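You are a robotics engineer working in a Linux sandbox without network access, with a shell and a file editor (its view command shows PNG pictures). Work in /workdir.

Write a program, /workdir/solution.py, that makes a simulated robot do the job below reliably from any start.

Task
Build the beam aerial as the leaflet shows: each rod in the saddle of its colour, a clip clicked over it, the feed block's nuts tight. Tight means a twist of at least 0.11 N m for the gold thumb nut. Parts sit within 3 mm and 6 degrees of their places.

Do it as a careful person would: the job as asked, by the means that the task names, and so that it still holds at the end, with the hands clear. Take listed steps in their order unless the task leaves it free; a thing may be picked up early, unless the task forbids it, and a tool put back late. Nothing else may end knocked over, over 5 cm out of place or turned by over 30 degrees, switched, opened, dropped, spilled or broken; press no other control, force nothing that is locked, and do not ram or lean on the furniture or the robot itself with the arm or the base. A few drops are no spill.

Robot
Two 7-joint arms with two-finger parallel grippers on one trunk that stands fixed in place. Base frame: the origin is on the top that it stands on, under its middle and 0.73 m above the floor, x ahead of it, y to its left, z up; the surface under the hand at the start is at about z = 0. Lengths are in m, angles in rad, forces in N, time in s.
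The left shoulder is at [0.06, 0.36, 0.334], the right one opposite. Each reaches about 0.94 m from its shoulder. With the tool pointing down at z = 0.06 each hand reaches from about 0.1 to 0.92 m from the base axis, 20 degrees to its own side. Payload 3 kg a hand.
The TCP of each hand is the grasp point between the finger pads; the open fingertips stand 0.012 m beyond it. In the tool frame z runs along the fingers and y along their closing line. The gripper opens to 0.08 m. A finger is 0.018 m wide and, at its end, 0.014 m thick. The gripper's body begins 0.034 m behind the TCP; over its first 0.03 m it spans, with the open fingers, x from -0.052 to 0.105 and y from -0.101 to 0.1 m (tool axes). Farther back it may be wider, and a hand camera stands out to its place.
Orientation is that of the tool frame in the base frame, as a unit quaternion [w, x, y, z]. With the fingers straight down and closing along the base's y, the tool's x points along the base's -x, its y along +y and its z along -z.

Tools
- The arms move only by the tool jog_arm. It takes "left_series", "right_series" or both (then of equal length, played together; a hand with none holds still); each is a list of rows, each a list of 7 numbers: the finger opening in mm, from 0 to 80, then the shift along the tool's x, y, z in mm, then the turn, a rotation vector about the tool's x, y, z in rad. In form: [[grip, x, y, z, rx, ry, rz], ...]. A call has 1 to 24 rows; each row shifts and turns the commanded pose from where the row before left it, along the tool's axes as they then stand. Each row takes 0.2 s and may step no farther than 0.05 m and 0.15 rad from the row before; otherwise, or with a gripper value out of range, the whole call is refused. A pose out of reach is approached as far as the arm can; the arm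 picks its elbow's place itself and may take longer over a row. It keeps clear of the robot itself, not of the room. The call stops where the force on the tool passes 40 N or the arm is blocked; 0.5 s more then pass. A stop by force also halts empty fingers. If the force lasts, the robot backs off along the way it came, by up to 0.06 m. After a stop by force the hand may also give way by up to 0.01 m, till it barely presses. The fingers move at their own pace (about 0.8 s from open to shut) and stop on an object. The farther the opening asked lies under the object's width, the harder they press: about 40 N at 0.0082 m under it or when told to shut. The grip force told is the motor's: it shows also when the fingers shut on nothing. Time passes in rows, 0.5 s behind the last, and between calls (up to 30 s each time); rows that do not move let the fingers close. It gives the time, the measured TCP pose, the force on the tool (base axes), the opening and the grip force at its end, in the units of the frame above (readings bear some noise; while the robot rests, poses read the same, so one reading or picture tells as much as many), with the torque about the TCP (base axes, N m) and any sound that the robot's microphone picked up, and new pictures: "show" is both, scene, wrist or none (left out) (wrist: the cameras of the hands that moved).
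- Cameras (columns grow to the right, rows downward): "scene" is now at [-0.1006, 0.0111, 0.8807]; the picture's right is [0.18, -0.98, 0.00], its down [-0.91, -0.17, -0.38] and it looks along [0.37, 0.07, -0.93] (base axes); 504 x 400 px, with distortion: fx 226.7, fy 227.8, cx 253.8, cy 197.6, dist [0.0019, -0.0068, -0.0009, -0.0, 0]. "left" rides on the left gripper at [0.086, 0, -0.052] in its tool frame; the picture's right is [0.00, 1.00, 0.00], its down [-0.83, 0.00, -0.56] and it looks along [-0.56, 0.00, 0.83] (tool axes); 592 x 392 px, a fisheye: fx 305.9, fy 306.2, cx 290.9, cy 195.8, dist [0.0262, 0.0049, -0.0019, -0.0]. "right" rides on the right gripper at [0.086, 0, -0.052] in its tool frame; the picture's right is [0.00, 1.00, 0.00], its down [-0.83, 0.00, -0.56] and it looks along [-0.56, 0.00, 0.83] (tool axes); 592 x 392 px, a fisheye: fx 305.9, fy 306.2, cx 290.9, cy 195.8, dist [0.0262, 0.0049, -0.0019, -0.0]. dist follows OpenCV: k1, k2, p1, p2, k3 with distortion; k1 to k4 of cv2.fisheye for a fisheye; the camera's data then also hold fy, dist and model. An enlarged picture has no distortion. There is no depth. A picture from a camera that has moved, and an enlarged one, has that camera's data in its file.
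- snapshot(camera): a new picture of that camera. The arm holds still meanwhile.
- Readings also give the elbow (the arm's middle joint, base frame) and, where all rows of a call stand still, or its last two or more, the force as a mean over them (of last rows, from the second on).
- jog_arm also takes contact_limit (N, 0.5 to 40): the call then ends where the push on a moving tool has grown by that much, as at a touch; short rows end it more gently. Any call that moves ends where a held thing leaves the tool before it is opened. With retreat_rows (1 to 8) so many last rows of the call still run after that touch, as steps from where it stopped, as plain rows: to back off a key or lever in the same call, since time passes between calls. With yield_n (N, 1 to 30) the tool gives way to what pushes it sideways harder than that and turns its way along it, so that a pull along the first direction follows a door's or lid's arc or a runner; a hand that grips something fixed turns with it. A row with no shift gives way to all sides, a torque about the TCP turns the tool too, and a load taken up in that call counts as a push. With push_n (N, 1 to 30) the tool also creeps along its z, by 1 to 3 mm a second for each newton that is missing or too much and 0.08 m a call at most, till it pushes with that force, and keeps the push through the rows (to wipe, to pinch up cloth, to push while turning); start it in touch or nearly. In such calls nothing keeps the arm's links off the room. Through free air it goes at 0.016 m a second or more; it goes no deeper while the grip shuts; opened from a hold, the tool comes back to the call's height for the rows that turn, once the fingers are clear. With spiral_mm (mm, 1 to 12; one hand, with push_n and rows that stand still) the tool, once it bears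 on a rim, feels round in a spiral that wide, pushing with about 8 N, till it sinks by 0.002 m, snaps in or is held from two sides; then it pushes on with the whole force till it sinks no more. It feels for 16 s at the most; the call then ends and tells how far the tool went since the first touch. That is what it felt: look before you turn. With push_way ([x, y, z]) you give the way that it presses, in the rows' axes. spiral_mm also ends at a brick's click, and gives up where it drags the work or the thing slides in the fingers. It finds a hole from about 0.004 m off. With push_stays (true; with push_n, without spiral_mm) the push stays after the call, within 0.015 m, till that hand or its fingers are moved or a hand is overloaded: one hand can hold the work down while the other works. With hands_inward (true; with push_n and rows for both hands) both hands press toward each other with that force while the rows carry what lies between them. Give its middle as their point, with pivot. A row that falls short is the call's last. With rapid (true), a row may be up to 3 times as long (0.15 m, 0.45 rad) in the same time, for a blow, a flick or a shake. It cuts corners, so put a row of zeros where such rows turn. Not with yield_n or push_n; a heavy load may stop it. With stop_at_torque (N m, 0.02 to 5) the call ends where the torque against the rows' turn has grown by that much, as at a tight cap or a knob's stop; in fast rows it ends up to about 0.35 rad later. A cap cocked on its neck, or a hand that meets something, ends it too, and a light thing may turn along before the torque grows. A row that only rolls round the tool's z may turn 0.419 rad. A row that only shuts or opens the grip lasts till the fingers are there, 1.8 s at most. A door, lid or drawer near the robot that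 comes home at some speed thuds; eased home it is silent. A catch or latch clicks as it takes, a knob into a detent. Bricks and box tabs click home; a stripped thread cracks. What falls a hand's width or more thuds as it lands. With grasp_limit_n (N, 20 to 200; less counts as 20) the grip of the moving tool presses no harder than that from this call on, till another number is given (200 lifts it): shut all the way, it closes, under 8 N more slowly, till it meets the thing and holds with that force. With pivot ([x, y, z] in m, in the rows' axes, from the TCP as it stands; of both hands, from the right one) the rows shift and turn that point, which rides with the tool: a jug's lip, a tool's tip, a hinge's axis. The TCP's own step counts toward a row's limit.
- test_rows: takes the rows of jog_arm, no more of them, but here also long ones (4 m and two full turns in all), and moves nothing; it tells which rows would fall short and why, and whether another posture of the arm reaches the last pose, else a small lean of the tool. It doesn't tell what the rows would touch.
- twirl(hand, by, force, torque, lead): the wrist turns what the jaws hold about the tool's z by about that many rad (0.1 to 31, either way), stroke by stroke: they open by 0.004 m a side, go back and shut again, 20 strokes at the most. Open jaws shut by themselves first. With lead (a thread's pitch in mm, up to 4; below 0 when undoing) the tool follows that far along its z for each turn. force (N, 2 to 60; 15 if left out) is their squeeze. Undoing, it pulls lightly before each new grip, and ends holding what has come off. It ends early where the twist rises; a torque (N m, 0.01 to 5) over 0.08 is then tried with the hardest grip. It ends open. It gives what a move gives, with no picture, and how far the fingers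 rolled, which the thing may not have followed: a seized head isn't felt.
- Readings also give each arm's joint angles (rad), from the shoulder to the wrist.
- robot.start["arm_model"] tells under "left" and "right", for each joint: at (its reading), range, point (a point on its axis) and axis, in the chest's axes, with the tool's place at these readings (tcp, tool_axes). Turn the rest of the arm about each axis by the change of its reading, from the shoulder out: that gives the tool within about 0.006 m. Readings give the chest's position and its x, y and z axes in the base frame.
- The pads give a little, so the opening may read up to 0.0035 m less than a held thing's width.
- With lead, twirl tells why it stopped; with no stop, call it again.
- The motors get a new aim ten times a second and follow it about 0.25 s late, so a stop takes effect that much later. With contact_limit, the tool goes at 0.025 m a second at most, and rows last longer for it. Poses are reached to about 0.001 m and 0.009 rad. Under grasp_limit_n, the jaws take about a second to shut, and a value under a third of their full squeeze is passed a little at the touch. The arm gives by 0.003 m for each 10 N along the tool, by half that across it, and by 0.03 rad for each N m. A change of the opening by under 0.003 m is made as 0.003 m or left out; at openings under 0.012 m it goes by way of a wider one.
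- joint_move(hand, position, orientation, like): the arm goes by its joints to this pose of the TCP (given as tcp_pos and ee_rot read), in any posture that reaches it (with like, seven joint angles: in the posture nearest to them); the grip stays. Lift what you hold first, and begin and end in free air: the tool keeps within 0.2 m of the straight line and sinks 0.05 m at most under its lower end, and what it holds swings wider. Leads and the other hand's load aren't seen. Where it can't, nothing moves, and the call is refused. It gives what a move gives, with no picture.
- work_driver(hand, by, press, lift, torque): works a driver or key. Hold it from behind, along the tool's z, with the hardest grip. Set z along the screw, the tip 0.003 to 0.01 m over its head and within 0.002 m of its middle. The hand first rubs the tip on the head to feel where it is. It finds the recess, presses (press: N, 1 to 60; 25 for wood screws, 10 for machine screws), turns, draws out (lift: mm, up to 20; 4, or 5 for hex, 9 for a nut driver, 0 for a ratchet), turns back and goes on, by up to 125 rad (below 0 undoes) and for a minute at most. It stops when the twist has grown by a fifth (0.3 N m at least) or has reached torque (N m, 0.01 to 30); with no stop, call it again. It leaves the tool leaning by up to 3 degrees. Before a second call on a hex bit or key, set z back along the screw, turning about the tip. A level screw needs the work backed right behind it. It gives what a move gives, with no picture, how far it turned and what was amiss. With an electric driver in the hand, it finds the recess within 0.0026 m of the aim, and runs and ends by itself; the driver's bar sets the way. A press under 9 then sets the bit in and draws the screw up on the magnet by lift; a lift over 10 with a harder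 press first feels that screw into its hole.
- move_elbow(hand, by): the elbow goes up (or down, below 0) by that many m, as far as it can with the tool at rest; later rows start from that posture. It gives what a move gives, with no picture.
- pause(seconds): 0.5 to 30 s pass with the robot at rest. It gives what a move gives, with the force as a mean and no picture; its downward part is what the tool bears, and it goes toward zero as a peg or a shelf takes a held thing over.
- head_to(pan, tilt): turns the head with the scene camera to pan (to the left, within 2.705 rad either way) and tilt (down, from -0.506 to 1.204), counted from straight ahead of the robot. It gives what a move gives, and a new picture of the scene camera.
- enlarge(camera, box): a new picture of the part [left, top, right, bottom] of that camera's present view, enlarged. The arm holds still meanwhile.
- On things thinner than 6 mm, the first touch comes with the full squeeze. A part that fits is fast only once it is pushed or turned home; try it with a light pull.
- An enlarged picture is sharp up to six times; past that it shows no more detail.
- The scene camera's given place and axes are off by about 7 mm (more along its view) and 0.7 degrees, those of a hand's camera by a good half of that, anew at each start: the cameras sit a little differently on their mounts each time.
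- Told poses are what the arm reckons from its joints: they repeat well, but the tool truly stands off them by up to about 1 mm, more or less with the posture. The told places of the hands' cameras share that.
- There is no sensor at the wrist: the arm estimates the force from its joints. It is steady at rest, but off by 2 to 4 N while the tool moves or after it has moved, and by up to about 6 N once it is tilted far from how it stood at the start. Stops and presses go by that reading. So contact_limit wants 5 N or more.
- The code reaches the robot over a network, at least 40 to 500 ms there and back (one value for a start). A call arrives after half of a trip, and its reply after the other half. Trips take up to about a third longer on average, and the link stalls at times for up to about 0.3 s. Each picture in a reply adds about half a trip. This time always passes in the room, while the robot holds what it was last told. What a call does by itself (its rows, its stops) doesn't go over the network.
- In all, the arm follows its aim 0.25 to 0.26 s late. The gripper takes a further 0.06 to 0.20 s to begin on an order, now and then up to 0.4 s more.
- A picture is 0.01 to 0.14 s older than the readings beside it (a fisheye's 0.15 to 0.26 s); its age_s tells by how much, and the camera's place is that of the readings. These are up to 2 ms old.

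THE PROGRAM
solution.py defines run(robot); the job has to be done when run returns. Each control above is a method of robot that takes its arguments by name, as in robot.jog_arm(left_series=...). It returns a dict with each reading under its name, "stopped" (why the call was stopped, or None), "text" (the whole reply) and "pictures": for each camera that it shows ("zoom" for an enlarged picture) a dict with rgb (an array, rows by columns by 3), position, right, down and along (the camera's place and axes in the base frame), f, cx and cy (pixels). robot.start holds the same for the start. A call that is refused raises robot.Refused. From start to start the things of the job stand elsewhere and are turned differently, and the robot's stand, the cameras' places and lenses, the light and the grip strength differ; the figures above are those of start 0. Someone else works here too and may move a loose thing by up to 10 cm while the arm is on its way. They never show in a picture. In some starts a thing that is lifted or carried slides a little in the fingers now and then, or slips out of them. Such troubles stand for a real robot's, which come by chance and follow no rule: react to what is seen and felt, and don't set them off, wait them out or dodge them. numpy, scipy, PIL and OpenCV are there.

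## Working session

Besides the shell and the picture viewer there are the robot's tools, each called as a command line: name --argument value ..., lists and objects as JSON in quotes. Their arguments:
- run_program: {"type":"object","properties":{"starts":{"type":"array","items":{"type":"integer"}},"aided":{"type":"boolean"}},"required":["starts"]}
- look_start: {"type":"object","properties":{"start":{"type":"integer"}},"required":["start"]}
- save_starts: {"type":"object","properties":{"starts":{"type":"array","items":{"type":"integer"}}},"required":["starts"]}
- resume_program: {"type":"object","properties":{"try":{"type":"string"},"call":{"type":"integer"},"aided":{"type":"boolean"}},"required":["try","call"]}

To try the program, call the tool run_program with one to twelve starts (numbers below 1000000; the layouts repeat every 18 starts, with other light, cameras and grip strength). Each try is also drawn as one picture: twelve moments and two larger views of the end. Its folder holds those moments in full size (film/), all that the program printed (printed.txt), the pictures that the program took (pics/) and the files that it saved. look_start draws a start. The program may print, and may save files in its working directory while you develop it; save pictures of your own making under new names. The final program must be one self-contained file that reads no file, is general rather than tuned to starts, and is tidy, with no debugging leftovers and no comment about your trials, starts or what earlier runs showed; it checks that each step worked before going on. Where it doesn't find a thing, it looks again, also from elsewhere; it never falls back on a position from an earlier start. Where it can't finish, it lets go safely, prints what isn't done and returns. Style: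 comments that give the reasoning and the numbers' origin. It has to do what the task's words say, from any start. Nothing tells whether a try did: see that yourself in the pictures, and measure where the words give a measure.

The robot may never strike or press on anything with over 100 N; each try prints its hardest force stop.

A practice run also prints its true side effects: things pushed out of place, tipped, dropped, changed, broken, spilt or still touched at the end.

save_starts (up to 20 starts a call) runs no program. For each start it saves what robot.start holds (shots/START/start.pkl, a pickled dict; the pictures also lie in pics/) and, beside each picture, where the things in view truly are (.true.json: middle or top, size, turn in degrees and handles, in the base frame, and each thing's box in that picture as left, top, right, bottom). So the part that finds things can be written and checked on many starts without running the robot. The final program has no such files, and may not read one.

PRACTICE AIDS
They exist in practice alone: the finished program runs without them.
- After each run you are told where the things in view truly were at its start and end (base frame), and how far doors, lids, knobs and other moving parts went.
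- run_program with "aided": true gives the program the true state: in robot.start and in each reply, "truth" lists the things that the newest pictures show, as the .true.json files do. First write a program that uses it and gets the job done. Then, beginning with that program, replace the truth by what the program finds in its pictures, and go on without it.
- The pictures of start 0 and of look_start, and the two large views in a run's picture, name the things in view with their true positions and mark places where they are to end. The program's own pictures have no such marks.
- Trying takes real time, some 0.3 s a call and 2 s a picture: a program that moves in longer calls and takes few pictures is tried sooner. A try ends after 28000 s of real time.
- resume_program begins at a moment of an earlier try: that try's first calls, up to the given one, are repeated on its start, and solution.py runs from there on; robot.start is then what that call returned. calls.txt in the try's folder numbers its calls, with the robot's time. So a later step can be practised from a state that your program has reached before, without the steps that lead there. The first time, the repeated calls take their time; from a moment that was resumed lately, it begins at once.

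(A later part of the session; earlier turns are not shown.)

run_program --starts '[1000,1001,2140,2003,2024,2101,2056,2038,2112,2031,2166,2063]'

```text
start 1000: the program ran to its end; ended at 1207 s after 542 calls; force stops 0; side effects: none; picture: runs/038_start1000/film.png
truly, at the start (base frame, m): red aerial rod middle [0.477, 0.09, 0.007], turned 165.0 degrees; orange aerial rod middle [0.475, -0.469, 0.007], turned -3.0 degrees; yellow aerial rod middle [0.152, -0.207, 0.007], turned -72.0 degrees; green aerial rod middle [0.153, 0.118, 0.007], turned -37.0 degrees; blue aerial rod middle [0.287, -0.457, 0.007], turned 135.0 degrees; purple aerial rod middle [0.44, 0.339, 0.007], turned 160.0 degrees; black feed block middle [0.354, -0.095, 0.007], turned -135.0 degrees; white saddle clip middle [0.135, -0.001, 0.008], turned 155.0 degrees; white saddle clip middle [0.537, 0.016, 0.008], turned -82.0 degrees; white saddle clip middle [0.227, -0.045, 0.008], turned 0.0 degrees; white saddle clip middle [0.441, -0.262, 0.008], turned -2.0 degrees; white saddle clip middle [0.245, -0.271, 0.008], turned -143.0 degrees; white saddle clip middle [0.348, 0.07, 0.008], turned -83.0 degrees; gold thumb nut middle [0.485, -0.141, 0.007], turned -89.0 degrees; gold thumb nut middle [0.297, 0.124, 0.007], turned -60.0 degrees; aerial leaflet middle [0.677, -0.03, 0.133], turned -90.0 degrees
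truly, at the end (base frame, m): red aerial rod middle [0.38, 0.185, 0.061], turned -90.0 degrees; orange aerial rod middle [0.38, 0.025, 0.061], turned 90.0 degrees; yellow aerial rod middle [0.38, -0.042, 0.061], turned -90.0 degrees; green aerial rod middle [0.38, -0.109, 0.061], turned -90.0 degrees; blue aerial rod middle [0.38, -0.176, 0.061], turned 90.0 degrees; purple aerial rod middle [0.38, -0.243, 0.061], turned 90.0 degrees; black feed block middle [0.38, 0.105, 0.059], turned -90.0 degrees; white saddle clip middle [0.38, 0.025, 0.062], turned -90.0 degrees; white saddle clip middle [0.38, -0.243, 0.062], turned 90.0 degrees; white saddle clip middle [0.38, -0.109, 0.062], turned 90.0 degrees; white saddle clip middle [0.38, -0.042, 0.062], turned 90.0 degrees; white saddle clip middle [0.38, -0.176, 0.062], turned -90.0 degrees; white saddle clip middle [0.38, 0.185, 0.062], turned -90.0 degrees; gold thumb nut middle [0.38, 0.127, 0.072], turned -142.0 degrees

start 1001: the program ran to its end; ended at 1333 s after 582 calls; force stops 0; side effects: none; picture: runs/038_start1001/film.png
truly, at the start (base frame, m): red aerial rod middle [0.184, -0.029, 0.007], turned -6.0 degrees; orange aerial rod middle [0.54, -0.583, 0.007], turned -54.0 degrees; yellow aerial rod middle [0.156, -0.564, 0.007], turned -18.0 degrees; green aerial rod middle [0.427, 0.231, 0.007], turned -144.0 degrees; blue aerial rod middle [0.272, -0.4, 0.007], turned 43.0 degrees; purple aerial rod middle [0.487, -0.005, 0.007], turned 118.0 degrees; black feed block middle [0.474, -0.214, 0.007], turned -151.0 degrees; white saddle clip middle [0.248, -0.21, 0.008], turned 44.0 degrees; white saddle clip middle [0.282, -0.153, 0.008], turned 58.0 degrees;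 white saddle clip middle [0.35, -0.141, 0.008], turned 83.0 degrees; white saddle clip middle [0.284, -0.254, 0.008], turned 8.0 degrees; white saddle clip middle [0.345, -0.565, 0.008], turned -172.0 degrees; white saddle clip middle [0.262, -0.297, 0.008], turned -28.0 degrees; gold thumb nut middle [0.389, -0.496, 0.007], turned 167.0 degrees; gold thumb nut middle [0.479, -0.353, 0.007], turned 87.0 degrees; aerial leaflet middle [0.678, -0.197, 0.133], turned -90.0 degrees
truly, at the end (base frame, m): red aerial rod middle [0.38, 0.035, 0.061], turned 90.0 degrees; orange aerial rod middle [0.38, -0.124, 0.061], turned 90.0 degrees; yellow aerial rod middle [0.381, -0.191, 0.061], turned 90.0 degrees; green aerial rod middle [0.381, -0.259, 0.061], turned 90.0 degrees; blue aerial rod middle [0.38, -0.326, 0.061], turned 90.0 degrees; purple aerial rod middle [0.381, -0.393, 0.061], turned 90.0 degrees; black feed block middle [0.381, -0.045, 0.059], turned -90.0 degrees; white saddle clip middle [0.38, -0.393, 0.062], turned -90.0 degrees; white saddle clip middle [0.38, -0.326, 0.062], turned -90.0 degrees; white saddle clip middle [0.38, -0.125, 0.062], turned 90.0 degrees; white saddle clip middle [0.38, -0.259, 0.062], turned -90.0 degrees; white saddle clip middle [0.38, -0.192, 0.062], turned -90.0 degrees; white saddle clip middle [0.38, 0.035, 0.062], turned -90.0 degrees; gold thumb nut middle [0.38, -0.067, 0.072], turned -93.0 degrees; gold thumb nut middle [0.38, -0.023, 0.072], turned 150.0 degrees

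start 2140: the program ran to its end; ended at 1248 s after 557 calls; force stops 0; side effects: none; picture: runs/038_start2140/film.png
truly, at the start (base frame, m): red aerial rod middle [0.469, 0.399, 0.007], turned 60.0 degrees; orange aerial rod middle [0.214, -0.422, 0.007], turned -170.0 degrees; yellow aerial rod middle [0.476, -0.379, 0.007], turned -173.0 degrees; green aerial rod middle [0.415, 0.038, 0.007], turned 126.0 degrees; blue aerial rod middle [0.388, -0.349, 0.007], turned -136.0 degrees; purple aerial rod middle [0.469, 0.218, 0.007], turned 146.0 degrees; black feed block middle [0.362, -0.14, 0.007], turned -99.0 degrees; white saddle clip middle [0.303, 0.232, 0.008], turned 4.0 degrees; white saddle clip middle [0.226, 0.211, 0.008], turned 73.0 degrees; white saddle clip middle [0.035, -0.195, 0.008], turned -56.0 degrees; white saddle clip middle [0.187, 0.152, 0.008], turned 134.0 degrees; white saddle clip middle [0.249, -0.122, 0.008], turned 91.0 degrees; white saddle clip middle [0.404, -0.469, 0.008], turned 59.0 degrees; gold thumb nut middle [0.155, -0.241, 0.007], turned 136.0 degrees; gold thumb nut middle [0.481, -0.169, 0.007], turned 92.0 degrees; aerial leaflet middle [0.627, -0.08, 0.133], turned -90.0 degrees
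truly, at the end (base frame, m): red aerial rod middle [0.33, 0.135, 0.061], turned 90.0 degrees; orange aerial rod middle [0.33, -0.025, 0.061], turned -90.0 degrees; yellow aerial rod middle [0.33, -0.092, 0.061], turned -90.0 degrees; green aerial rod middle [0.33, -0.159, 0.061], turned -90.0 degrees; blue aerial rod middle [0.33, -0.226, 0.061], turned -90.0 degrees; purple aerial rod middle [0.33, -0.293, 0.061], turned 90.0 degrees; black feed block middle [0.33, 0.056, 0.059], turned -90.0 degrees; white saddle clip middle [0.33, -0.293, 0.062], turned -90.0 degrees; white saddle clip middle [0.33, -0.226, 0.062], turned 90.0 degrees; white saddle clip middle [0.33, -0.159, 0.062], turned -90.0 degrees; white saddle clip middle [0.33, -0.092, 0.062], turned -90.0 degrees; white saddle clip middle [0.33, -0.025, 0.062], turned -90.0 degrees; white saddle clip middle [0.33, 0.135, 0.062], turned 90.0 degrees; gold thumb nut middle [0.33, 0.077, 0.072], turned 97.0 degrees

start 2003: the program ran to its end; ended at 1147 s after 516 calls; force stops 0; side effects: none; picture: runs/038_start2003/film.png
truly, at the start (base frame, m): red aerial rod middle [0.497, 0.278, 0.007], turned -148.0 degrees; orange aerial rod middle [0.452, -0.437, 0.007], turned -62.0 degrees; yellow aerial rod middle [0.381, -0.566, 0.007], turned -121.0 degrees; green aerial rod middle [0.329, 0.302, 0.007], turned 45.0 degrees; blue aerial rod middle [0.206, -0.474, 0.007], turned 159.0 degrees; purple aerial rod middle [0.292, 0.093, 0.007], turned 167.0 degrees; black feed block middle [0.438, -0.069, 0.007], turned -2.0 degrees; white saddle clip middle [0.253, -0.323, 0.008], turned 70.0 degrees; white saddle clip middle [0.535, -0.076, 0.008], turned 139.0 degrees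; white saddle clip middle [0.449, -0.221, 0.008], turned 0.0 degrees; white saddle clip middle [0.288, -0.263, 0.008], turned -120.0 degrees; gold thumb nut middle [0.319, -0.057, 0.007], turned 6.0 degrees; gold thumb nut middle [0.179, -0.076, 0.007], turned 7.0 degrees; aerial leaflet middle [0.677, -0.08, 0.133], turned -90.0 degrees; masking tape middle [0.68, 0.42, 0.013], turned -90.0 degrees
truly, at the end (base frame, m): red aerial rod middle [0.38, 0.135, 0.061], turned -90.0 degrees; orange aerial rod middle [0.38, -0.025, 0.061], turned -90.0 degrees; yellow aerial rod middle [0.38, -0.092, 0.061], turned -90.0 degrees; green aerial rod middle [0.38, -0.159, 0.061], turned 90.0 degrees; blue aerial rod middle [0.38, -0.226, 0.061], turned -90.0 degrees; purple aerial rod middle [0.38, -0.293, 0.061], turned 90.0 degrees; black feed block middle [0.38, 0.055, 0.059], turned -90.0 degrees; white saddle clip middle [0.38, -0.293, 0.062], turned 90.0 degrees; white saddle clip middle [0.38, -0.226, 0.062], turned 90.0 degrees; white saddle clip middle [0.38, -0.025, 0.062], turned -90.0 degrees; white saddle clip middle [0.38, -0.159, 0.062], turned 90.0 degrees; white saddle clip middle [0.38, -0.092, 0.062], turned 90.0 degrees; white saddle clip middle [0.38, 0.135, 0.062], turned 90.0 degrees; gold thumb nut middle [0.38, 0.077, 0.072], turned -17.0 degrees; gold thumb nut middle [0.38, 0.033, 0.072], turned 12.0 degrees

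start 2024: the program ran to its end; ended at 1390 s after 635 calls; force stops 0; side effects: none; picture: runs/038_start2024/film.png
truly, at the start (base frame, m): red aerial rod middle [0.534, 0.202, 0.007], turned 27.0 degrees; orange aerial rod middle [0.223, -0.511, 0.007], turned 138.0 degrees; yellow aerial rod middle [0.455, -0.2, 0.007], turned -19.0 degrees; green aerial rod middle [0.321, 0.17, 0.007], turned 80.0 degrees; blue aerial rod middle [0.328, -0.395, 0.007], turned 7.0 degrees; purple aerial rod middle [0.2, -0.059, 0.007], turned -29.0 degrees; black feed block middle [0.473, 0.042, 0.007], turned -111.0 degrees; white saddle clip middle [0.299, 0.09, 0.008], turned 68.0 degrees; white saddle clip middle [0.077, -0.234, 0.008], turned -66.0 degrees; white saddle clip middle [0.189, 0.058, 0.008], turned -55.0 degrees; white saddle clip middle [0.229, -0.174, 0.008], turned 4.0 degrees; white saddle clip middle [0.148, -0.268, 0.008], turned -6.0 degrees; white saddle clip middle [0.345, -0.119, 0.008], turned -135.0 degrees; gold thumb nut middle [0.666, -0.388, 0.007], turned 83.0 degrees; gold thumb nut middle [0.505, -0.355, 0.007], turned 67.0 degrees; aerial leaflet middle [0.677, -0.13, 0.133], turned -90.0 degrees
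truly, at the end (base frame, m): red aerial rod middle [0.38, 0.085, 0.061], turned 92.0 degrees; orange aerial rod middle [0.38, -0.075, 0.061], turned 90.0 degrees; yellow aerial rod middle [0.38, -0.142, 0.061], turned 90.0 degrees; green aerial rod middle [0.38, -0.209, 0.061], turned -90.0 degrees; blue aerial rod middle [0.38, -0.275, 0.061], turned 90.0 degrees; purple aerial rod middle [0.381, -0.343, 0.061], turned -90.0 degrees; black feed block middle [0.38, 0.005, 0.059], turned 90.0 degrees; white saddle clip middle [0.38, -0.075, 0.062], turned 90.0 degrees; white saddle clip middle [0.38, -0.276, 0.062], turned 90.0 degrees; white saddle clip middle [0.38, -0.343, 0.062], turned 90.0 degrees; white saddle clip middle [0.38, -0.142, 0.062], turned 90.0 degrees; white saddle clip middle [0.38, -0.209, 0.062], turned 90.0 degrees; white saddle clip middle [0.38, 0.085, 0.062], turned -90.0 degrees; gold thumb nut middle [0.38, -0.017, 0.072], turned 148.0 degrees; gold thumb nut middle [0.38, 0.027, 0.072], turned 77.0 degrees

start 2101: the program ran to its end; ended at 1449 s after 741 calls; force stops 0; side effects: none; picture: runs/038_start2101/film.png
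truly, at the start (base frame, m): red aerial rod middle [0.537, 0.372, 0.007], turned -140.0 degrees; orange aerial rod middle [0.144, -0.111, 0.007], turned 40.0 degrees; yellow aerial rod middle [0.22, -0.215, 0.007], turned 154.0 degrees; green aerial rod middle [0.512, 0.522, 0.007], turned -131.0 degrees; blue aerial rod middle [0.022, 0.156, 0.007], turned -37.0 degrees; purple aerial rod middle [0.536, 0.153, 0.007], turned -164.0 degrees; black feed block middle [0.337, -0.022, 0.007], turned -44.0 degrees; white saddle clip middle [0.675, 0.376, 0.008], turned -35.0 degrees; white saddle clip middle [0.31, 0.177, 0.008], turned 63.0 degrees; white saddle clip middle [0.446, 0.147, 0.008], turned -44.0 degrees; white saddle clip middle [0.359, 0.201, 0.008], turned -120.0 degrees; white saddle clip middle [0.039, -0.136, 0.008], turned 3.0 degrees; white saddle clip middle [0.242, -0.101, 0.008], turned 145.0 degrees; gold thumb nut middle [0.453, -0.034, 0.007], turned -30.0 degrees; aerial leaflet middle [0.563, -0.111, 0.133], turned -135.0 degrees
truly, at the end (base frame, m): red aerial rod middle [0.506, 0.251, 0.061], turned -135.0 degrees; orange aerial rod middle [0.392, 0.138, 0.061], turned 45.0 degrees; yellow aerial rod middle [0.345, 0.091, 0.061], turned -135.0 degrees; green aerial rod middle [0.297, 0.043, 0.061], turned -135.0 degrees; blue aerial rod middle [0.25, -0.004, 0.061], turned -135.0 degrees; purple aerial rod middle [0.203, -0.052, 0.061], turned 45.0 degrees; black feed block middle [0.45, 0.195, 0.059], turned 45.0 degrees; white saddle clip middle [0.345, 0.09, 0.062], turned -135.0 degrees; white saddle clip middle [0.203, -0.052, 0.062], turned 45.0 degrees; white saddle clip middle [0.392, 0.138, 0.062], turned 45.0 degrees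; white saddle clip middle [0.506, 0.251, 0.062], turned -135.0 degrees; white saddle clip middle [0.25, -0.004, 0.062], turned -135.0 degrees; white saddle clip middle [0.298, 0.043, 0.062], turned 45.0 degrees; gold thumb nut middle [0.465, 0.21, 0.072], turned -70.0 degrees

start 2056: the program ran to its end; ended at 1163 s after 511 calls; force stops 0; side effects: none; picture: runs/038_start2056/film.png
truly, at the start (base frame, m): red aerial rod middle [0.37, 0.4, 0.007], turned -71.0 degrees; orange aerial rod middle [0.116, -0.134, 0.007], turned -6.0 degrees; yellow aerial rod middle [0.208, -0.194, 0.007], turned 151.0 degrees; green aerial rod middle [0.179, 0.187, 0.007], turned -80.0 degrees; blue aerial rod middle [0.276, -0.338, 0.007], turned -62.0 degrees; purple aerial rod middle [0.306, 0.223, 0.007], turned -27.0 degrees; black feed block middle [0.439, -0.058, 0.007], turned 166.0 degrees; white saddle clip middle [0.513, 0.075, 0.008], turned -85.0 degrees; white saddle clip middle [0.226, -0.025, 0.008], turned 146.0 degrees; white saddle clip middle [0.396, 0.312, 0.008], turned 115.0 degrees; white saddle clip middle [0.344, 0.074, 0.008], turned 28.0 degrees; white saddle clip middle [0.236, 0.036, 0.008], turned 132.0 degrees; white saddle clip middle [0.367, -0.253, 0.008], turned -177.0 degrees; gold thumb nut middle [0.312, -0.035, 0.007], turned -111.0 degrees; gold thumb nut middle [0.287, -0.165, 0.007], turned 8.0 degrees; aerial leaflet middle [0.677, 0.02, 0.133], turned -90.0 degrees
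truly, at the end (base frame, m): red aerial rod middle [0.38, 0.235, 0.061], turned -90.0 degrees; orange aerial rod middle [0.38, 0.075, 0.061], turned 90.0 degrees; yellow aerial rod middle [0.38, 0.008, 0.061], turned 90.0 degrees; green aerial rod middle [0.38, -0.059, 0.061], turned -90.0 degrees; blue aerial rod middle [0.38, -0.126, 0.061], turned -90.0 degrees; purple aerial rod middle [0.38, -0.193, 0.061], turned 90.0 degrees; black feed block middle [0.38, 0.155, 0.059], turned -90.0 degrees; white saddle clip middle [0.38, 0.075, 0.062], turned 90.0 degrees; white saddle clip middle [0.38, -0.059, 0.062], turned -90.0 degrees; white saddle clip middle [0.38, -0.193, 0.062], turned -90.0 degrees; white saddle clip middle [0.38, 0.235, 0.062], turned 90.0 degrees; white saddle clip middle [0.38, 0.008, 0.062], turned -90.0 degrees; white saddle clip middle [0.38, -0.126, 0.062], turned -90.0 degrees; gold thumb nut middle [0.38, 0.177, 0.072], turned -133.0 degrees; gold thumb nut middle [0.38, 0.133, 0.072], turned -14.0 degrees

start 2038: the program ran to its end; ended at 1406 s after 586 calls; force stops 0; side effects: none; picture: runs/038_start2038/film.png
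truly, at the start (base frame, m): red aerial rod middle [0.37, 0.4, 0.007], turned -71.0 degrees; orange aerial rod middle [0.116, -0.134, 0.007], turned -6.0 degrees; yellow aerial rod middle [0.208, -0.194, 0.007], turned 151.0 degrees; green aerial rod middle [0.179, 0.187, 0.007], turned -80.0 degrees; blue aerial rod middle [0.276, -0.338, 0.007], turned -62.0 degrees; purple aerial rod middle [0.306, 0.224, 0.007], turned -27.0 degrees; black feed block middle [0.439, -0.058, 0.007], turned 166.0 degrees; white saddle clip middle [0.513, 0.075, 0.008], turned -85.0 degrees; white saddle clip middle [0.226, -0.025, 0.008], turned 146.0 degrees; white saddle clip middle [0.396, 0.312, 0.008], turned 115.0 degrees; white saddle clip middle [0.344, 0.074, 0.008], turned 28.0 degrees; white saddle clip middle [0.236, 0.036, 0.008], turned 132.0 degrees; white saddle clip middle [0.368, -0.252, 0.008], turned -177.0 degrees; gold thumb nut middle [0.312, -0.034, 0.007], turned -111.0 degrees; gold thumb nut middle [0.287, -0.164, 0.007], turned 8.0 degrees; aerial leaflet middle [0.677, 0.02, 0.133], turned -90.0 degrees
truly, at the end (base frame, m): red aerial rod middle [0.38, 0.235, 0.061], turned -90.0 degrees; orange aerial rod middle [0.38, 0.075, 0.061], turned 91.0 degrees; yellow aerial rod middle [0.38, 0.009, 0.061], turned 90.0 degrees; green aerial rod middle [0.38, -0.059, 0.061], turned -90.0 degrees; blue aerial rod middle [0.38, -0.126, 0.061], turned -90.0 degrees; purple aerial rod middle [0.38, -0.192, 0.061], turned -90.0 degrees; black feed block middle [0.38, 0.156, 0.059], turned -90.0 degrees; white saddle clip middle [0.38, 0.075, 0.062], turned -90.0 degrees; white saddle clip middle [0.38, -0.059, 0.062], turned -90.0 degrees; white saddle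 clip middle [0.38, 0.235, 0.062], turned -90.0 degrees; white saddle clip middle [0.38, -0.193, 0.062], turned 90.0 degrees; white saddle clip middle [0.38, 0.008, 0.062], turned 90.0 degrees; white saddle clip middle [0.38, -0.126, 0.062], turned -90.0 degrees; gold thumb nut middle [0.38, 0.177, 0.072], turned -133.0 degrees; gold thumb nut middle [0.38, 0.133, 0.072], turned -13.0 degrees

start 2112: the program ran to its end; ended at 1297 s after 549 calls; force stops 0; side effects: none; picture: runs/038_start2112/film.png
truly, at the start (base frame, m): red aerial rod middle [0.412, 0.315, 0.007], turned 76.0 degrees; orange aerial rod middle [0.404, -0.483, 0.007], turned 81.0 degrees; yellow aerial rod middle [0.373, -0.289, 0.007], turned -30.0 degrees; green aerial rod middle [0.487, 0.252, 0.007], turned -84.0 degrees; blue aerial rod middle [0.271, -0.057, 0.007], turned 88.0 degrees; purple aerial rod middle [0.098, 0.097, 0.007], turned -71.0 degrees; black feed block middle [0.36, 0.041, 0.007], turned -121.0 degrees; white saddle clip middle [0.132, 0.252, 0.008], turned -36.0 degrees; white saddle clip middle [0.231, 0.221, 0.008], turned -18.0 degrees; white saddle clip middle [0.301, 0.246, 0.008], turned 166.0 degrees; white saddle clip middle [0.193, -0.224, 0.008], turned -123.0 degrees; white saddle clip middle [0.126, 0.022, 0.008], turned -109.0 degrees; white saddle clip middle [0.169, -0.097, 0.008], turned -174.0 degrees; gold thumb nut middle [0.386, -0.098, 0.007], turned 168.0 degrees; gold thumb nut middle [0.435, -0.139, 0.007], turned -9.0 degrees; aerial leaflet middle [0.586, -0.04, 0.133], turned -87.0 degrees
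truly, at the end (base frame, m): red aerial rod middle [0.33, 0.185, 0.061], turned 90.0 degrees; orange aerial rod middle [0.33, 0.025, 0.061], turned 90.0 degrees; yellow aerial rod middle [0.33, -0.042, 0.061], turned -90.0 degrees; green aerial rod middle [0.33, -0.109, 0.061], turned -90.0 degrees; blue aerial rod middle [0.33, -0.176, 0.061], turned -90.0 degrees; purple aerial rod middle [0.33, -0.243, 0.061], turned -90.0 degrees; black feed block middle [0.33, 0.105, 0.059], turned -90.0 degrees; white saddle clip middle [0.33, 0.025, 0.062], turned 90.0 degrees; white saddle clip middle [0.33, -0.243, 0.062], turned -90.0 degrees; white saddle clip middle [0.33, 0.185, 0.062], turned 90.0 degrees; white saddle clip middle [0.33, -0.042, 0.062], turned -90.0 degrees; white saddle clip middle [0.33, -0.176, 0.062], turned 90.0 degrees; white saddle clip middle [0.33, -0.109, 0.062], turned -90.0 degrees; gold thumb nut middle [0.33, 0.127, 0.072], turned 142.0 degrees; gold thumb nut middle [0.33, 0.083, 0.072], turned -56.0 degrees

start 2031: the program ran to its end; ended at 1188 s after 516 calls; force stops 0; side effects: none; picture: runs/038_start2031/film.png
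truly, at the start (base frame, m): red aerial rod middle [0.415, 0.122, 0.007], turned 1.0 degrees; orange aerial rod middle [0.317, -0.367, 0.007], turned -180.0 degrees; yellow aerial rod middle [0.441, -0.276, 0.007], turned -179.0 degrees; green aerial rod middle [0.351, 0.357, 0.007], turned 130.0 degrees; blue aerial rod middle [0.245, -0.642, 0.007], turned 37.0 degrees; purple aerial rod middle [0.317, 0.146, 0.007], turned -71.0 degrees; black feed block middle [0.46, -0.096, 0.007], turned 26.0 degrees; white saddle clip middle [0.333, -0.198, 0.008], turned 177.0 degrees; white saddle clip middle [0.13, 0.012, 0.008], turned 29.0 degrees; white saddle clip middle [0.494, 0.049, 0.008], turned -116.0 degrees; white saddle clip middle [0.359, -0.479, 0.008], turned 106.0 degrees; white saddle clip middle [0.297, -0.054, 0.008], turned 109.0 degrees; white saddle clip middle [0.265, -0.423, 0.008], turned 25.0 degrees; gold thumb nut middle [0.513, -0.48, 0.007], turned 12.0 degrees; gold thumb nut middle [0.592, -0.573, 0.007], turned 31.0 degrees; masking tape middle [0.68, 0.32, 0.013], turned -90.0 degrees
truly, at the end (base frame, m): red aerial rod middle [0.38, 0.035, 0.061], turned -90.0 degrees; orange aerial rod middle [0.38, -0.125, 0.061], turned 90.0 degrees; yellow aerial rod middle [0.38, -0.192, 0.061], turned -90.0 degrees; green aerial rod middle [0.38, -0.259, 0.061], turned 90.0 degrees; blue aerial rod middle [0.38, -0.326, 0.061], turned 90.0 degrees; purple aerial rod middle [0.38, -0.393, 0.061], turned -90.0 degrees; black feed block middle [0.38, -0.044, 0.059], turned 90.0 degrees; white saddle clip middle [0.38, -0.125, 0.062], turned 90.0 degrees; white saddle clip middle [0.38, -0.393, 0.062], turned 90.0 degrees; white saddle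 clip middle [0.38, -0.326, 0.062], turned -90.0 degrees; white saddle clip middle [0.38, -0.259, 0.062], turned -90.0 degrees; white saddle clip middle [0.38, 0.035, 0.062], turned 90.0 degrees; white saddle clip middle [0.38, -0.192, 0.062], turned 90.0 degrees; gold thumb nut middle [0.38, -0.023, 0.072], turned -9.0 degrees

start 2166: the program ran to its end; ended at 1422 s after 569 calls; force stops 0; side effects: none; picture: runs/038_start2166/film.png
truly, at the start (base frame, m): red aerial rod middle [0.412, 0.315, 0.007], turned 76.0 degrees; orange aerial rod middle [0.403, -0.483, 0.007], turned 81.0 degrees; yellow aerial rod middle [0.373, -0.29, 0.007], turned -31.0 degrees; green aerial rod middle [0.487, 0.252, 0.007], turned -84.0 degrees; blue aerial rod middle [0.271, -0.057, 0.007], turned 88.0 degrees; purple aerial rod middle [0.098, 0.097, 0.007], turned -71.0 degrees; black feed block middle [0.36, 0.041, 0.007], turned -121.0 degrees; white saddle clip middle [0.132, 0.252, 0.008], turned -36.0 degrees; white saddle clip middle [0.231, 0.22, 0.008], turned -18.0 degrees; white saddle clip middle [0.301, 0.246, 0.008], turned 166.0 degrees; white saddle clip middle [0.193, -0.224, 0.008], turned -123.0 degrees; white saddle clip middle [0.126, 0.022, 0.008], turned -109.0 degrees; white saddle clip middle [0.169, -0.097, 0.008], turned -174.0 degrees; gold thumb nut middle [0.386, -0.098, 0.007], turned 168.0 degrees; gold thumb nut middle [0.435, -0.139, 0.007], turned -9.0 degrees; aerial leaflet middle [0.586, -0.04, 0.133], turned -87.0 degrees
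truly, at the end (base frame, m): red aerial rod middle [0.33, 0.185, 0.061], turned 90.0 degrees; orange aerial rod middle [0.33, 0.025, 0.061], turned 90.0 degrees; yellow aerial rod middle [0.33, -0.042, 0.061], turned -90.0 degrees; green aerial rod middle [0.33, -0.109, 0.061], turned -90.0 degrees; blue aerial rod middle [0.33, -0.176, 0.061], turned 90.0 degrees; purple aerial rod middle [0.33, -0.243, 0.061], turned -90.0 degrees; black feed block middle [0.33, 0.105, 0.059], turned -90.0 degrees; white saddle clip middle [0.33, 0.025, 0.062], turned 90.0 degrees; white saddle clip middle [0.33, -0.176, 0.062], turned 90.0 degrees; white saddle clip middle [0.33, -0.243, 0.062], turned -90.0 degrees; white saddle clip middle [0.33, 0.185, 0.062], turned 90.0 degrees; white saddle clip middle [0.33, -0.109, 0.062], turned 90.0 degrees; white saddle clip middle [0.33, -0.042, 0.062], turned 90.0 degrees; gold thumb nut middle [0.33, 0.127, 0.072], turned 138.0 degrees; gold thumb nut middle [0.33, 0.083, 0.072], turned -2.0 degrees

start 2063: the program ran to its end; ended at 1325 s after 566 calls; force stops 0; side effects: none; picture: runs/038_start2063/film.png
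truly, at the start (base frame, m): red aerial rod middle [0.184, -0.029, 0.007], turned -6.0 degrees; orange aerial rod middle [0.54, -0.583, 0.007], turned -54.0 degrees; yellow aerial rod middle [0.156, -0.564, 0.007], turned -18.0 degrees; green aerial rod middle [0.427, 0.231, 0.007], turned -144.0 degrees; blue aerial rod middle [0.272, -0.4, 0.007], turned 43.0 degrees; purple aerial rod middle [0.487, -0.005, 0.007], turned 118.0 degrees; black feed block middle [0.474, -0.214, 0.007], turned -151.0 degrees; white saddle clip middle [0.248, -0.21, 0.008], turned 44.0 degrees; white saddle clip middle [0.282, -0.154, 0.008], turned 58.0 degrees; white saddle clip middle [0.35, -0.141, 0.008], turned 83.0 degrees; white saddle clip middle [0.284, -0.254, 0.008], turned 8.0 degrees; white saddle clip middle [0.345, -0.565, 0.008], turned -172.0 degrees; white saddle clip middle [0.262, -0.298, 0.008], turned -28.0 degrees; gold thumb nut middle [0.389, -0.496, 0.007], turned 167.0 degrees; gold thumb nut middle [0.479, -0.353, 0.007], turned 87.0 degrees; aerial leaflet middle [0.678, -0.197, 0.133], turned -90.0 degrees
truly, at the end (base frame, m): red aerial rod middle [0.38, 0.035, 0.061], turned -90.0 degrees; orange aerial rod middle [0.38, -0.125, 0.061], turned 90.0 degrees; yellow aerial rod middle [0.38, -0.192, 0.061], turned 90.0 degrees; green aerial rod middle [0.38, -0.259, 0.061], turned 90.0 degrees; blue aerial rod middle [0.38, -0.326, 0.061], turned 90.0 degrees; purple aerial rod middle [0.38, -0.393, 0.061], turned 91.0 degrees; black feed block middle [0.381, -0.045, 0.059], turned -90.0 degrees; white saddle clip middle [0.38, 0.035, 0.062], turned 90.0 degrees; white saddle clip middle [0.38, -0.326, 0.062], turned 90.0 degrees; white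 saddle clip middle [0.38, -0.125, 0.062], turned -90.0 degrees; white saddle clip middle [0.38, -0.393, 0.062], turned 90.0 degrees; white saddle clip middle [0.38, -0.192, 0.062], turned -90.0 degrees; white saddle clip middle [0.38, -0.259, 0.062], turned -90.0 degrees
```

```bash
cd /workdir; ls; ls runs | tail -20; wc -l src/*.py
```

```text
pics
runs
shots
solution.py
src
start0
tmp
028_start1004
028_start1005
028_start1006
028_start1007
028_start1008
028_start1009
028_start1010
028_start1011
038_start1000
038_start1001
038_start2003
038_start2024
038_start2031
038_start2038
038_start2056
038_start2063
038_start2101
038_start2112
038_start2140
038_start2166
    79 src/a_head.py
   200 src/b_shapes.py
   101 src/c_view.py
   130 src/d_fit.py
   273 src/e_match.py
   143 src/g_chain.py
   138 src/h_room.py
   284 src/i_arm.py
   419 src/j_plan.py
   445 src/k_sight.py
   449 src/m_job.py
  2661 total
```

```bash
cd /workdir; for d in runs/038_*; do echo "== $d"; grep -v "^\[[0-9]* [0-9]*s\]  \|MOVE\|examine\|grasp\|set down\|found\|doubt\|BUILT\|aloft\|final\|memory" $d/out.txt | cut -c1-140 | tr '\n' ';'; echo; done
```

```text
== runs/038_start1000
[79 158s] feed block: the jaws didn't shut on the part as they should;[542 1205s] The aerial is built.;
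== runs/038_start1001
[108 216s] feed block: the part slipped out of the fingers;[284 819s] blue rod: the part slipped out of the fingers;[375 980s] clip on the orange rod: the part slipped out of the fingers;[476 1153s] clip on the blue rod: the clip part isn't where it was seen;[582 1331s] The aerial is built.;
== runs/038_start2003
[516 1146s] The aerial is built.;
== runs/038_start2024
[48 108s] feed block: the jaws didn't shut on the part as they should;[49 108s] feed block: the clip part isn't where it was seen;[94 215s] raked True 0.0046 None 15 clip [ 0.3762 -0.0697  0.0103] [ 0.242  -0.0562  0.0103];[635 1388s] The aerial is built.;
== runs/038_start2031
[516 1186s] The aerial is built.;
== runs/038_start2038
[246 775s] clip on the red rod: the part slipped out of the fingers;[292 879s] clip on the red rod: the jaws didn't shut on the part as they should;[293 879s] clip on the red rod: the clip part isn't where it was seen;[586 1402s] The aerial is built.;
== runs/038_start2056
[511 1161s] The aerial is built.;
== runs/038_start2063
[318 910s] purple rod: the part slipped out of the fingers;[327 924s] purple rod: the part slipped out of the fingers;[377 1006s] clip on the orange rod: the part slipped out of the fingers;[523 1256s] clip on the purple rod: the part slipped out of the fingers;[566 1324s] The aerial is built.;
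== runs/038_start2101
[87 146s] feed block: no way for the left arm;[679 1364s] clip on the purple rod: the part slipped out of the fingers;[741 1448s] The aerial is built.;
== runs/038_start2112
[549 1295s] The aerial is built.;
== runs/038_start2140
[557 1247s] The aerial is built.;
== runs/038_start2166
[271 891s] purple rod: the jaws didn't shut on the part as they should;[272 891s] purple rod: the purple part isn't where it was seen;[569 1419s] The aerial is built.;
```

```bash
cd /workdir; grep -v aloft runs/038_start2024/out.txt | head -70 | cut -c1-200; echo; grep final runs/038_*/out.txt | cut -c1-170
```

```text
[37 59s] found block 0.67 [0.4718 0.0433 0.007 ] [0. 0. 1.]
[37 59s] found red 0.7 [0.533  0.2031 0.0069] [0. 0. 1.]
[37 59s] found yellow 0.63 [ 0.4546 -0.2003  0.0069] [0. 0. 1.]
[37 59s] found green 0.66 [0.3184 0.1706 0.0069] [0. 0. 1.]
[37 59s] found blue 0.71 [ 0.3283 -0.395   0.0069] [0. 0. 1.]
[37 59s] found purple 0.56 [ 0.1993 -0.0599  0.0069] [0. 0. 1.]
[37 59s] found nut 0.77 [ 0.5048 -0.3544  0.0066] [0. 0. 1.]
[37 59s] found nut 0.77 [ 0.6665 -0.3872  0.0066] [0. 0. 1.]
[37 59s] found clip 0.75 [ 0.3442 -0.1189  0.008 ] [0. 1. 0.]
[37 59s] found clip 0.74 [0.1871 0.0579 0.008 ] [0. 1. 0.]
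[37 59s] found clip 0.73 [0.2971 0.0901 0.008 ] [0. 1. 0.]
[37 59s] found clip 0.71 [ 0.1476 -0.2681  0.008 ] [0. 1. 0.]
[37 59s] found clip 0.7 [ 0.2283 -0.1746  0.008 ] [0. 1. 0.]
[37 59s] found clip 0.58 [ 0.0757 -0.2345  0.008 ] [0. 1. 0.]
[40 84s]    . snapshot taken
[40 84s] found orange 0.58 [ 0.2211 -0.5103  0.0069] [0. 0. 1.]
[40 84s] MOVE clip left [0.4877 0.3788 0.008 ] 1.42 [ 0.3442 -0.1189  0.008 ] [ 0.3412  0.0345 -0.9393]
[42 97s] examine clip left 0.7 (array([-1.2042,  0.5302,  0.    ]), array([0., 1., 0.])) 0.94
[42 97s] MOVE clip left [0.4876 0.4088 0.008 ] 1.0 [ 0.343  -0.1184  0.008 ] [ 0.3403  0.0423 -0.9393]
[46 105s] grasp clip 0.0 0.0206 [0.4163 0.6971 0.2693]
[48 108s] feed block: the jaws didn't shut on the part as they should
[48 108s] MOVE clip left [0.4876 0.4088 0.008 ] 1.0 [ 0.343  -0.1184  0.008 ] [ 0.3403  0.0423 -0.9393]
[49 108s] examine clip left 0.0 False 0.0
[49 108s] feed block: the clip part isn't where it was seen
[50 108s]    . snapshot taken
[52 117s]    . snapshot taken
[54 124s]    . snapshot taken
[65 133s] found clip 0.57 [ 0.3762 -0.0697  0.0103] [ 0.  0. -1.]
[65 133s] MOVE clip right [0.1583 0.1679 0.008 ] 0.24 [0.2971 0.0901 0.008 ] [ 0. -0. -1.]
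[68 143s] examine clip right 0.74 (array([ 0.8365, -0.723 ,  0.    ]), array([0., 1., 0.])) 0.9
[68 143s] MOVE clip right [0.1583 0.1679 0.008 ] -0.3 [0.298  0.0893 0.008 ] [ 0. -0. -1.]
[72 150s] grasp clip 0.0267 0.027 [ 0.6145 -0.1462 -0.4   ]
[78 164s]    . jog_arm stopped in row 5 (right hand): the force on the tool changed by as much as was asked; the commanded pose now lies on the row's line, as far along as the tool got
[78 164s] set down [ 0.9341  0.0029 -0.    ]
[80 167s] MOVE red left [0.4882 0.1988 0.0069] 1.17 [0.533  0.2031 0.0069] [ 0. -0. -1.]
[86 189s] examine red left 0.72 (array([ 0.324 , -0.8438,  0.    ]), array([0., 0., 1.])) 0.88
[86 189s] MOVE red left [0.4882 0.1988 0.0069] 0.3 [0.5333 0.2022 0.0069] [ 0. -0. -1.]
[90 197s] grasp red 0.0046 0.006 [0.4538 0.5354 0.3   ]
[94 215s] raked True 0.0046 None 15 clip [ 0.3762 -0.0697  0.0103] [ 0.242  -0.0562  0.0103]
[99 224s]    . jog_arm stopped in row 8 (left hand): the force on the tool changed by as much as was asked; the commanded pose now lies on the row's line, as far along as the tool got
[99 224s] set down [ 0.9863 -0.6097 -2.3   ]
[102 227s]    . snapshot taken
[104 233s]    . snapshot taken
[104 233s] found clip 0.71 [ 0.244  -0.0483  0.008 ] [0. 1. 0.]
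[104 233s] MOVE block left [0.4877 0.3788 0.007 ] 0.55 [0.4718 0.0433 0.007 ] [-0.1694 -0.2585 -0.9511]
[106 236s] examine block left 0.73 (array([0.8276, 0.2647, 0.    ]), array([0., 0., 1.])) 0.89
[106 236s] MOVE block left [0.4877 0.3788 0.007 ] 0.15 [0.4726 0.0435 0.007 ] [-0.1704 -0.2578 -0.9511]
[110 243s] grasp block 0.0274 0.028 [ 0.4471 -0.4991  0.4517]
[116 253s]    . jog_arm stopped in row 5 (left hand): the force on the tool changed by as much as was asked; the commanded pose now lies on the row's line, as far along as the tool got
[116 253s] set down [ 0.1838 -0.2073  0.2517]
[118 256s] MOVE block left seat 0.14 [0.4877 0.3788 0.007 ] [ 0. -0. -1.]
[120 258s] examine block left 0.67 (array([-5.2758,  1.2692,  0.    ]), array([0., 0., 1.])) 0.69
[120 258s] MOVE block left seat -0.21 [0.4824 0.38   0.007 ] [ 0. -0. -1.]
[124 264s] grasp block 0.0277 0.028 [ 0.0174 -0.1062  0.05  ]
[128 270s]   boom 0.71 [ 0.6092 -0.091  -0.5236] -0.19163564195429983
[128 270s]   grip 0.83 [-1.221  -0.6177  0.4114] [0.1699 0.0023 0.3507] | slid 0.85 [-1.7435 -0.6087  0.6974] [ 0.2042 -0.2035  0.4317]
[129 274s]    . jog_arm stopped in row 20 (left hand): the force on the tool changed by as much as was asked; the commanded pose now lies on the row's line, as far along as the tool got
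[129 274s]   lowered block 0.2 [ 0.3111 -0.1927]
[132 277s]   boom 0.67 [ 0.2139  1.3778 -0.4306] -0.15117032368307634
[132 277s]   in place block 0.88 [-1.0786 -0.1277 -0.7941] 0.5
[132 277s] BUILT feed block
[132 277s] MOVE nut right seat 0.65 [ 0.5048 -0.3544  0.0066] [ 0. -0. -1.]
[138 289s] examine nut right 0.55 (array([-0.7105, -1.0834,  0.    ]), array([0., 0., 1.])) 0.66
[138 289s] MOVE nut right seat -0.21 [ 0.5041 -0.3555  0.0066] [ 0. -0. -1.]
[142 295s] grasp nut 0.0168 0.0175 [-0.4579 -0.1213  0.05  ]
[146 301s]   boom 0.63 [0.4418 0.2133 0.1103] -0.22854336967894767
[146 301s]   grip 0.8 [-0.0202  0.2696  0.2702] [-0.2055  1.4029 -0.    ] | slid 0.81 [-0.525   0.2953  0.5886] [-0.1165  1.5607 -0.0016]
[147 304s]    . jog_arm stopped in row 12 (right hand): the force on the tool changed by as much as was asked; the commanded pose now lies on the row's line, as far along as the tool got
[147 304s]   lowered nut -0.9 [0.604  0.2076]
[148 366s]    . twirl fingers rolled: 14.992 | strokes: 7

runs/038_start1000/out.txt:[542 1205s] final red 0.86 [ 0.7189 -0.0787] 0.2
runs/038_start1000/out.txt:[542 1205s] final orange 0.87 [-0.0564  0.1291] 0.0
runs/038_start1000/out.txt:[542 1205s] final yellow 0.9 [ 0.1211 -0.0612] 0.2
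runs/038_start1000/out.txt:[542 1205s] final green 0.88 [-0.1983  0.354 ] 0.3
runs/038_start1000/out.txt:[542 1205s] final purple 0.85 [0.4431 0.3083] 0.1
runs/038_start1000/out.txt:[542 1205s] final blue 0.89 [-0.6063  0.1814] 0.1
runs/038_start1001/out.txt:[582 1331s] final red 0.86 [0.459  0.3527] 0.3
runs/038_start1001/out.txt:[582 1331s] final orange 0.88 [0.0531 0.1893] 0.0
runs/038_start1001/out.txt:[582 1331s] final green 0.89 [1.0136 0.6852] 0.2
runs/038_start1001/out.txt:[582 1331s] final purple 0.85 [0.6466 0.6828] 0.2
runs/038_start1001/out.txt:[582 1331s] final yellow 0.87 [0.0723 0.7051] 0.3
runs/038_start1001/out.txt:[582 1331s] final blue 0.88 [0.6414 0.6345] 0.3
runs/038_start2003/out.txt:[516 1146s] final red 0.86 [0.3931 0.2835] 0.5
runs/038_start2003/out.txt:[516 1146s] final orange 0.86 [-0.242  -0.1027] 0.0
runs/038_start2003/out.txt:[516 1146s] final yellow 0.88 [0.1011 0.0214] 0.3
runs/038_start2003/out.txt:[516 1146s] final green 0.86 [0.3594 0.2235] 0.0
runs/038_start2003/out.txt:[516 1146s] final purple 0.85 [ 1.3363 -0.2946] 0.2
runs/038_start2003/out.txt:[516 1146s] final blue 0.9 [ 0.9969 -0.3151] 0.1
runs/038_start2024/out.txt:[635 1388s] final red 0.82 [ 0.0923 -0.0783] 2.0
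runs/038_start2024/out.txt:[635 1388s] final yellow 0.89 [0.2605 0.1287] 0.3
runs/038_start2024/out.txt:[635 1388s] final green 0.87 [0.1295 0.2892] 0.1
runs/038_start2024/out.txt:[635 1388s] final blue 0.9 [0.1156 0.065 ] 0.2
runs/038_start2024/out.txt:[635 1388s] final purple 0.84 [0.3994 0.338 ] 0.4
runs/038_start2024/out.txt:[635 1388s] final orange 0.87 [0.1472 0.1016] 0.2
runs/038_start2031/out.txt:[516 1186s] final red 0.88 [0.5966 0.099 ] 0.1
runs/038_start2031/out.txt:[516 1186s] final orange 0.87 [0.0956 0.3796] 0.2
runs/038_start2031/out.txt:[516 1186s] final yellow 0.85 [0.7374 0.0788] 0.0
runs/038_start2031/out.txt:[516 1186s] final green 0.88 [1.214  0.1497] 0.3
runs/038_start2031/out.txt:[516 1186s] final purple 0.87 [0.2976 0.224 ] 0.0
runs/038_start2031/out.txt:[516 1186s] final blue 0.89 [ 1.1187 -0.1262] 0.1
runs/038_start2038/out.txt:[586 1402s] final red 0.85 [-1.413   0.9793] 0.3
runs/038_start2038/out.txt:[586 1402s] final orange 0.84 [-0.1862  0.5945] 0.9
runs/038_start2038/out.txt:[586 1402s] final yellow 0.87 [-0.6563  0.8192] 0.0
runs/038_start2038/out.txt:[586 1402s] final green 0.86 [0.6649 0.4226] 0.2
runs/038_start2038/out.txt:[586 1402s] final blue 0.83 [1.0652 0.3772] 0.3
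runs/038_start2038/out.txt:[586 1402s] final purple 0.85 [0.3969 0.4707] 0.3
runs/038_start2056/out.txt:[511 1161s] final red 0.91 [-1.0039  0.2571] 0.4
runs/038_start2056/out.txt:[511 1161s] final orange 0.92 [-0.7719 -0.1355] 0.1
runs/038_start2056/out.txt:[511 1161s] final yellow 0.93 [0.0697 0.0657] 0.0
runs/038_start2056/out.txt:[511 1161s] final green 0.91 [-0.4613  0.364 ] 0.2
runs/038_start2056/out.txt:[511 1161s] final blue 0.91 [0.4635 0.3571] 0.1
runs/038_start2056/out.txt:[511 1161s] final purple 0.89 [0.6798 0.1665] 0.1
runs/038_start2063/out.txt:[566 1324s] final red 0.87 [-0.7856  0.0933] 0.2
runs/038_start2063/out.txt:[566 1324s] final orange 0.85 [ 0.9182 -0.0683] 0.2
runs/038_start2063/out.txt:[566 1324s] final green 0.88 [ 1.2982 -0.0578] 0.1
runs/038_start2063/out.txt:[566 1324s] final blue 0.89 [0.7096 0.05  ] 0.1
runs/038_start2063/out.txt:[566 1324s] final yellow 0.87 [0.8296 0.1938] 0.2
runs/038_start2063/out.txt:[566 1324s] final purple 0.81 [ 1.2369 -0.3338] 0.1
runs/038_start2101/out.txt:[741 1448s] final red 0.82 [-2.4413  0.0231] 0.1
runs/038_start2101/out.txt:[741 1448s] final orange 0.82 [-1.195  -0.1662] 0.2
runs/038_start2101/out.txt:[741 1448s] final yellow 0.83 [-1.3513 -0.5868] 0.1
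runs/038_start2101/out.txt:[741 1448s] final green 0.86 [-0.7125 -0.2862] 0.0
runs/038_start2101/out.txt:[741 1448s] final blue 0.86 [-0.7642 -0.3021] 0.1
runs/038_start2101/out.txt:[741 1448s] final purple 0.84 [-0.1033 -0.1437] 0.1
runs/038_start2112/out.txt:[549 1295s] final red 0.86 [-0.6156  0.0223] 0.2
runs/038_start2112/out.txt:[549 1295s] final orange 0.92 [ 0.2605 -0.0564] 0.0
runs/038_start2112/out.txt:[549 1295s] final yellow 0.91 [-0.0439  0.3803] 0.0
runs/038_start2112/out.txt:[549 1295s] final green 0.89 [0.1737 0.1735] 0.4
runs/038_start2112/out.txt:[549 1295s] final blue 0.88 [0.8872 0.2605] 0.2
runs/038_start2112/out.txt:[549 1295s] final purple 0.87 [0.2705 0.2472] 0.0
runs/038_start2140/out.txt:[557 1247s] final red 0.88 [-0.6705  0.0722] 0.3
runs/038_start2140/out.txt:[557 1247s] final orange 0.85 [0.5251 0.1328] 0.1
runs/038_start2140/out.txt:[557 1247s] final yellow 0.87 [-0.0825  0.3338] 0.1
runs/038_start2140/out.txt:[557 1247s] final green 0.88 [0.2451 0.3439] 0.5
runs/038_start2140/out.txt:[557 1247s] final blue 0.9 [0.1689 0.1197] 0.4
runs/038_start2140/out.txt:[557 1247s] final purple 0.85 [ 0.9318 -0.1115] 0.3
runs/038_start2166/out.txt:[569 1419s] final red 0.86 [-0.4858  0.0979] 0.1
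runs/038_start2166/out.txt:[569 1419s] final orange 0.91 [0.0815 0.1581] 0.0
runs/038_start2166/out.txt:[569 1419s] final yellow 0.9 [-0.2567  0.0655] 0.0
runs/038_start2166/out.txt:[569 1419s] final green 0.89 [0.6004 0.1572] 0.3
runs/038_start2166/out.txt:[569 1419s] final blue 0.89 [0.3854 0.3501] 0.3
runs/038_start2166/out.txt:[569 1419s] final purple 0.79 [0.6262 0.1688] 0.2
```

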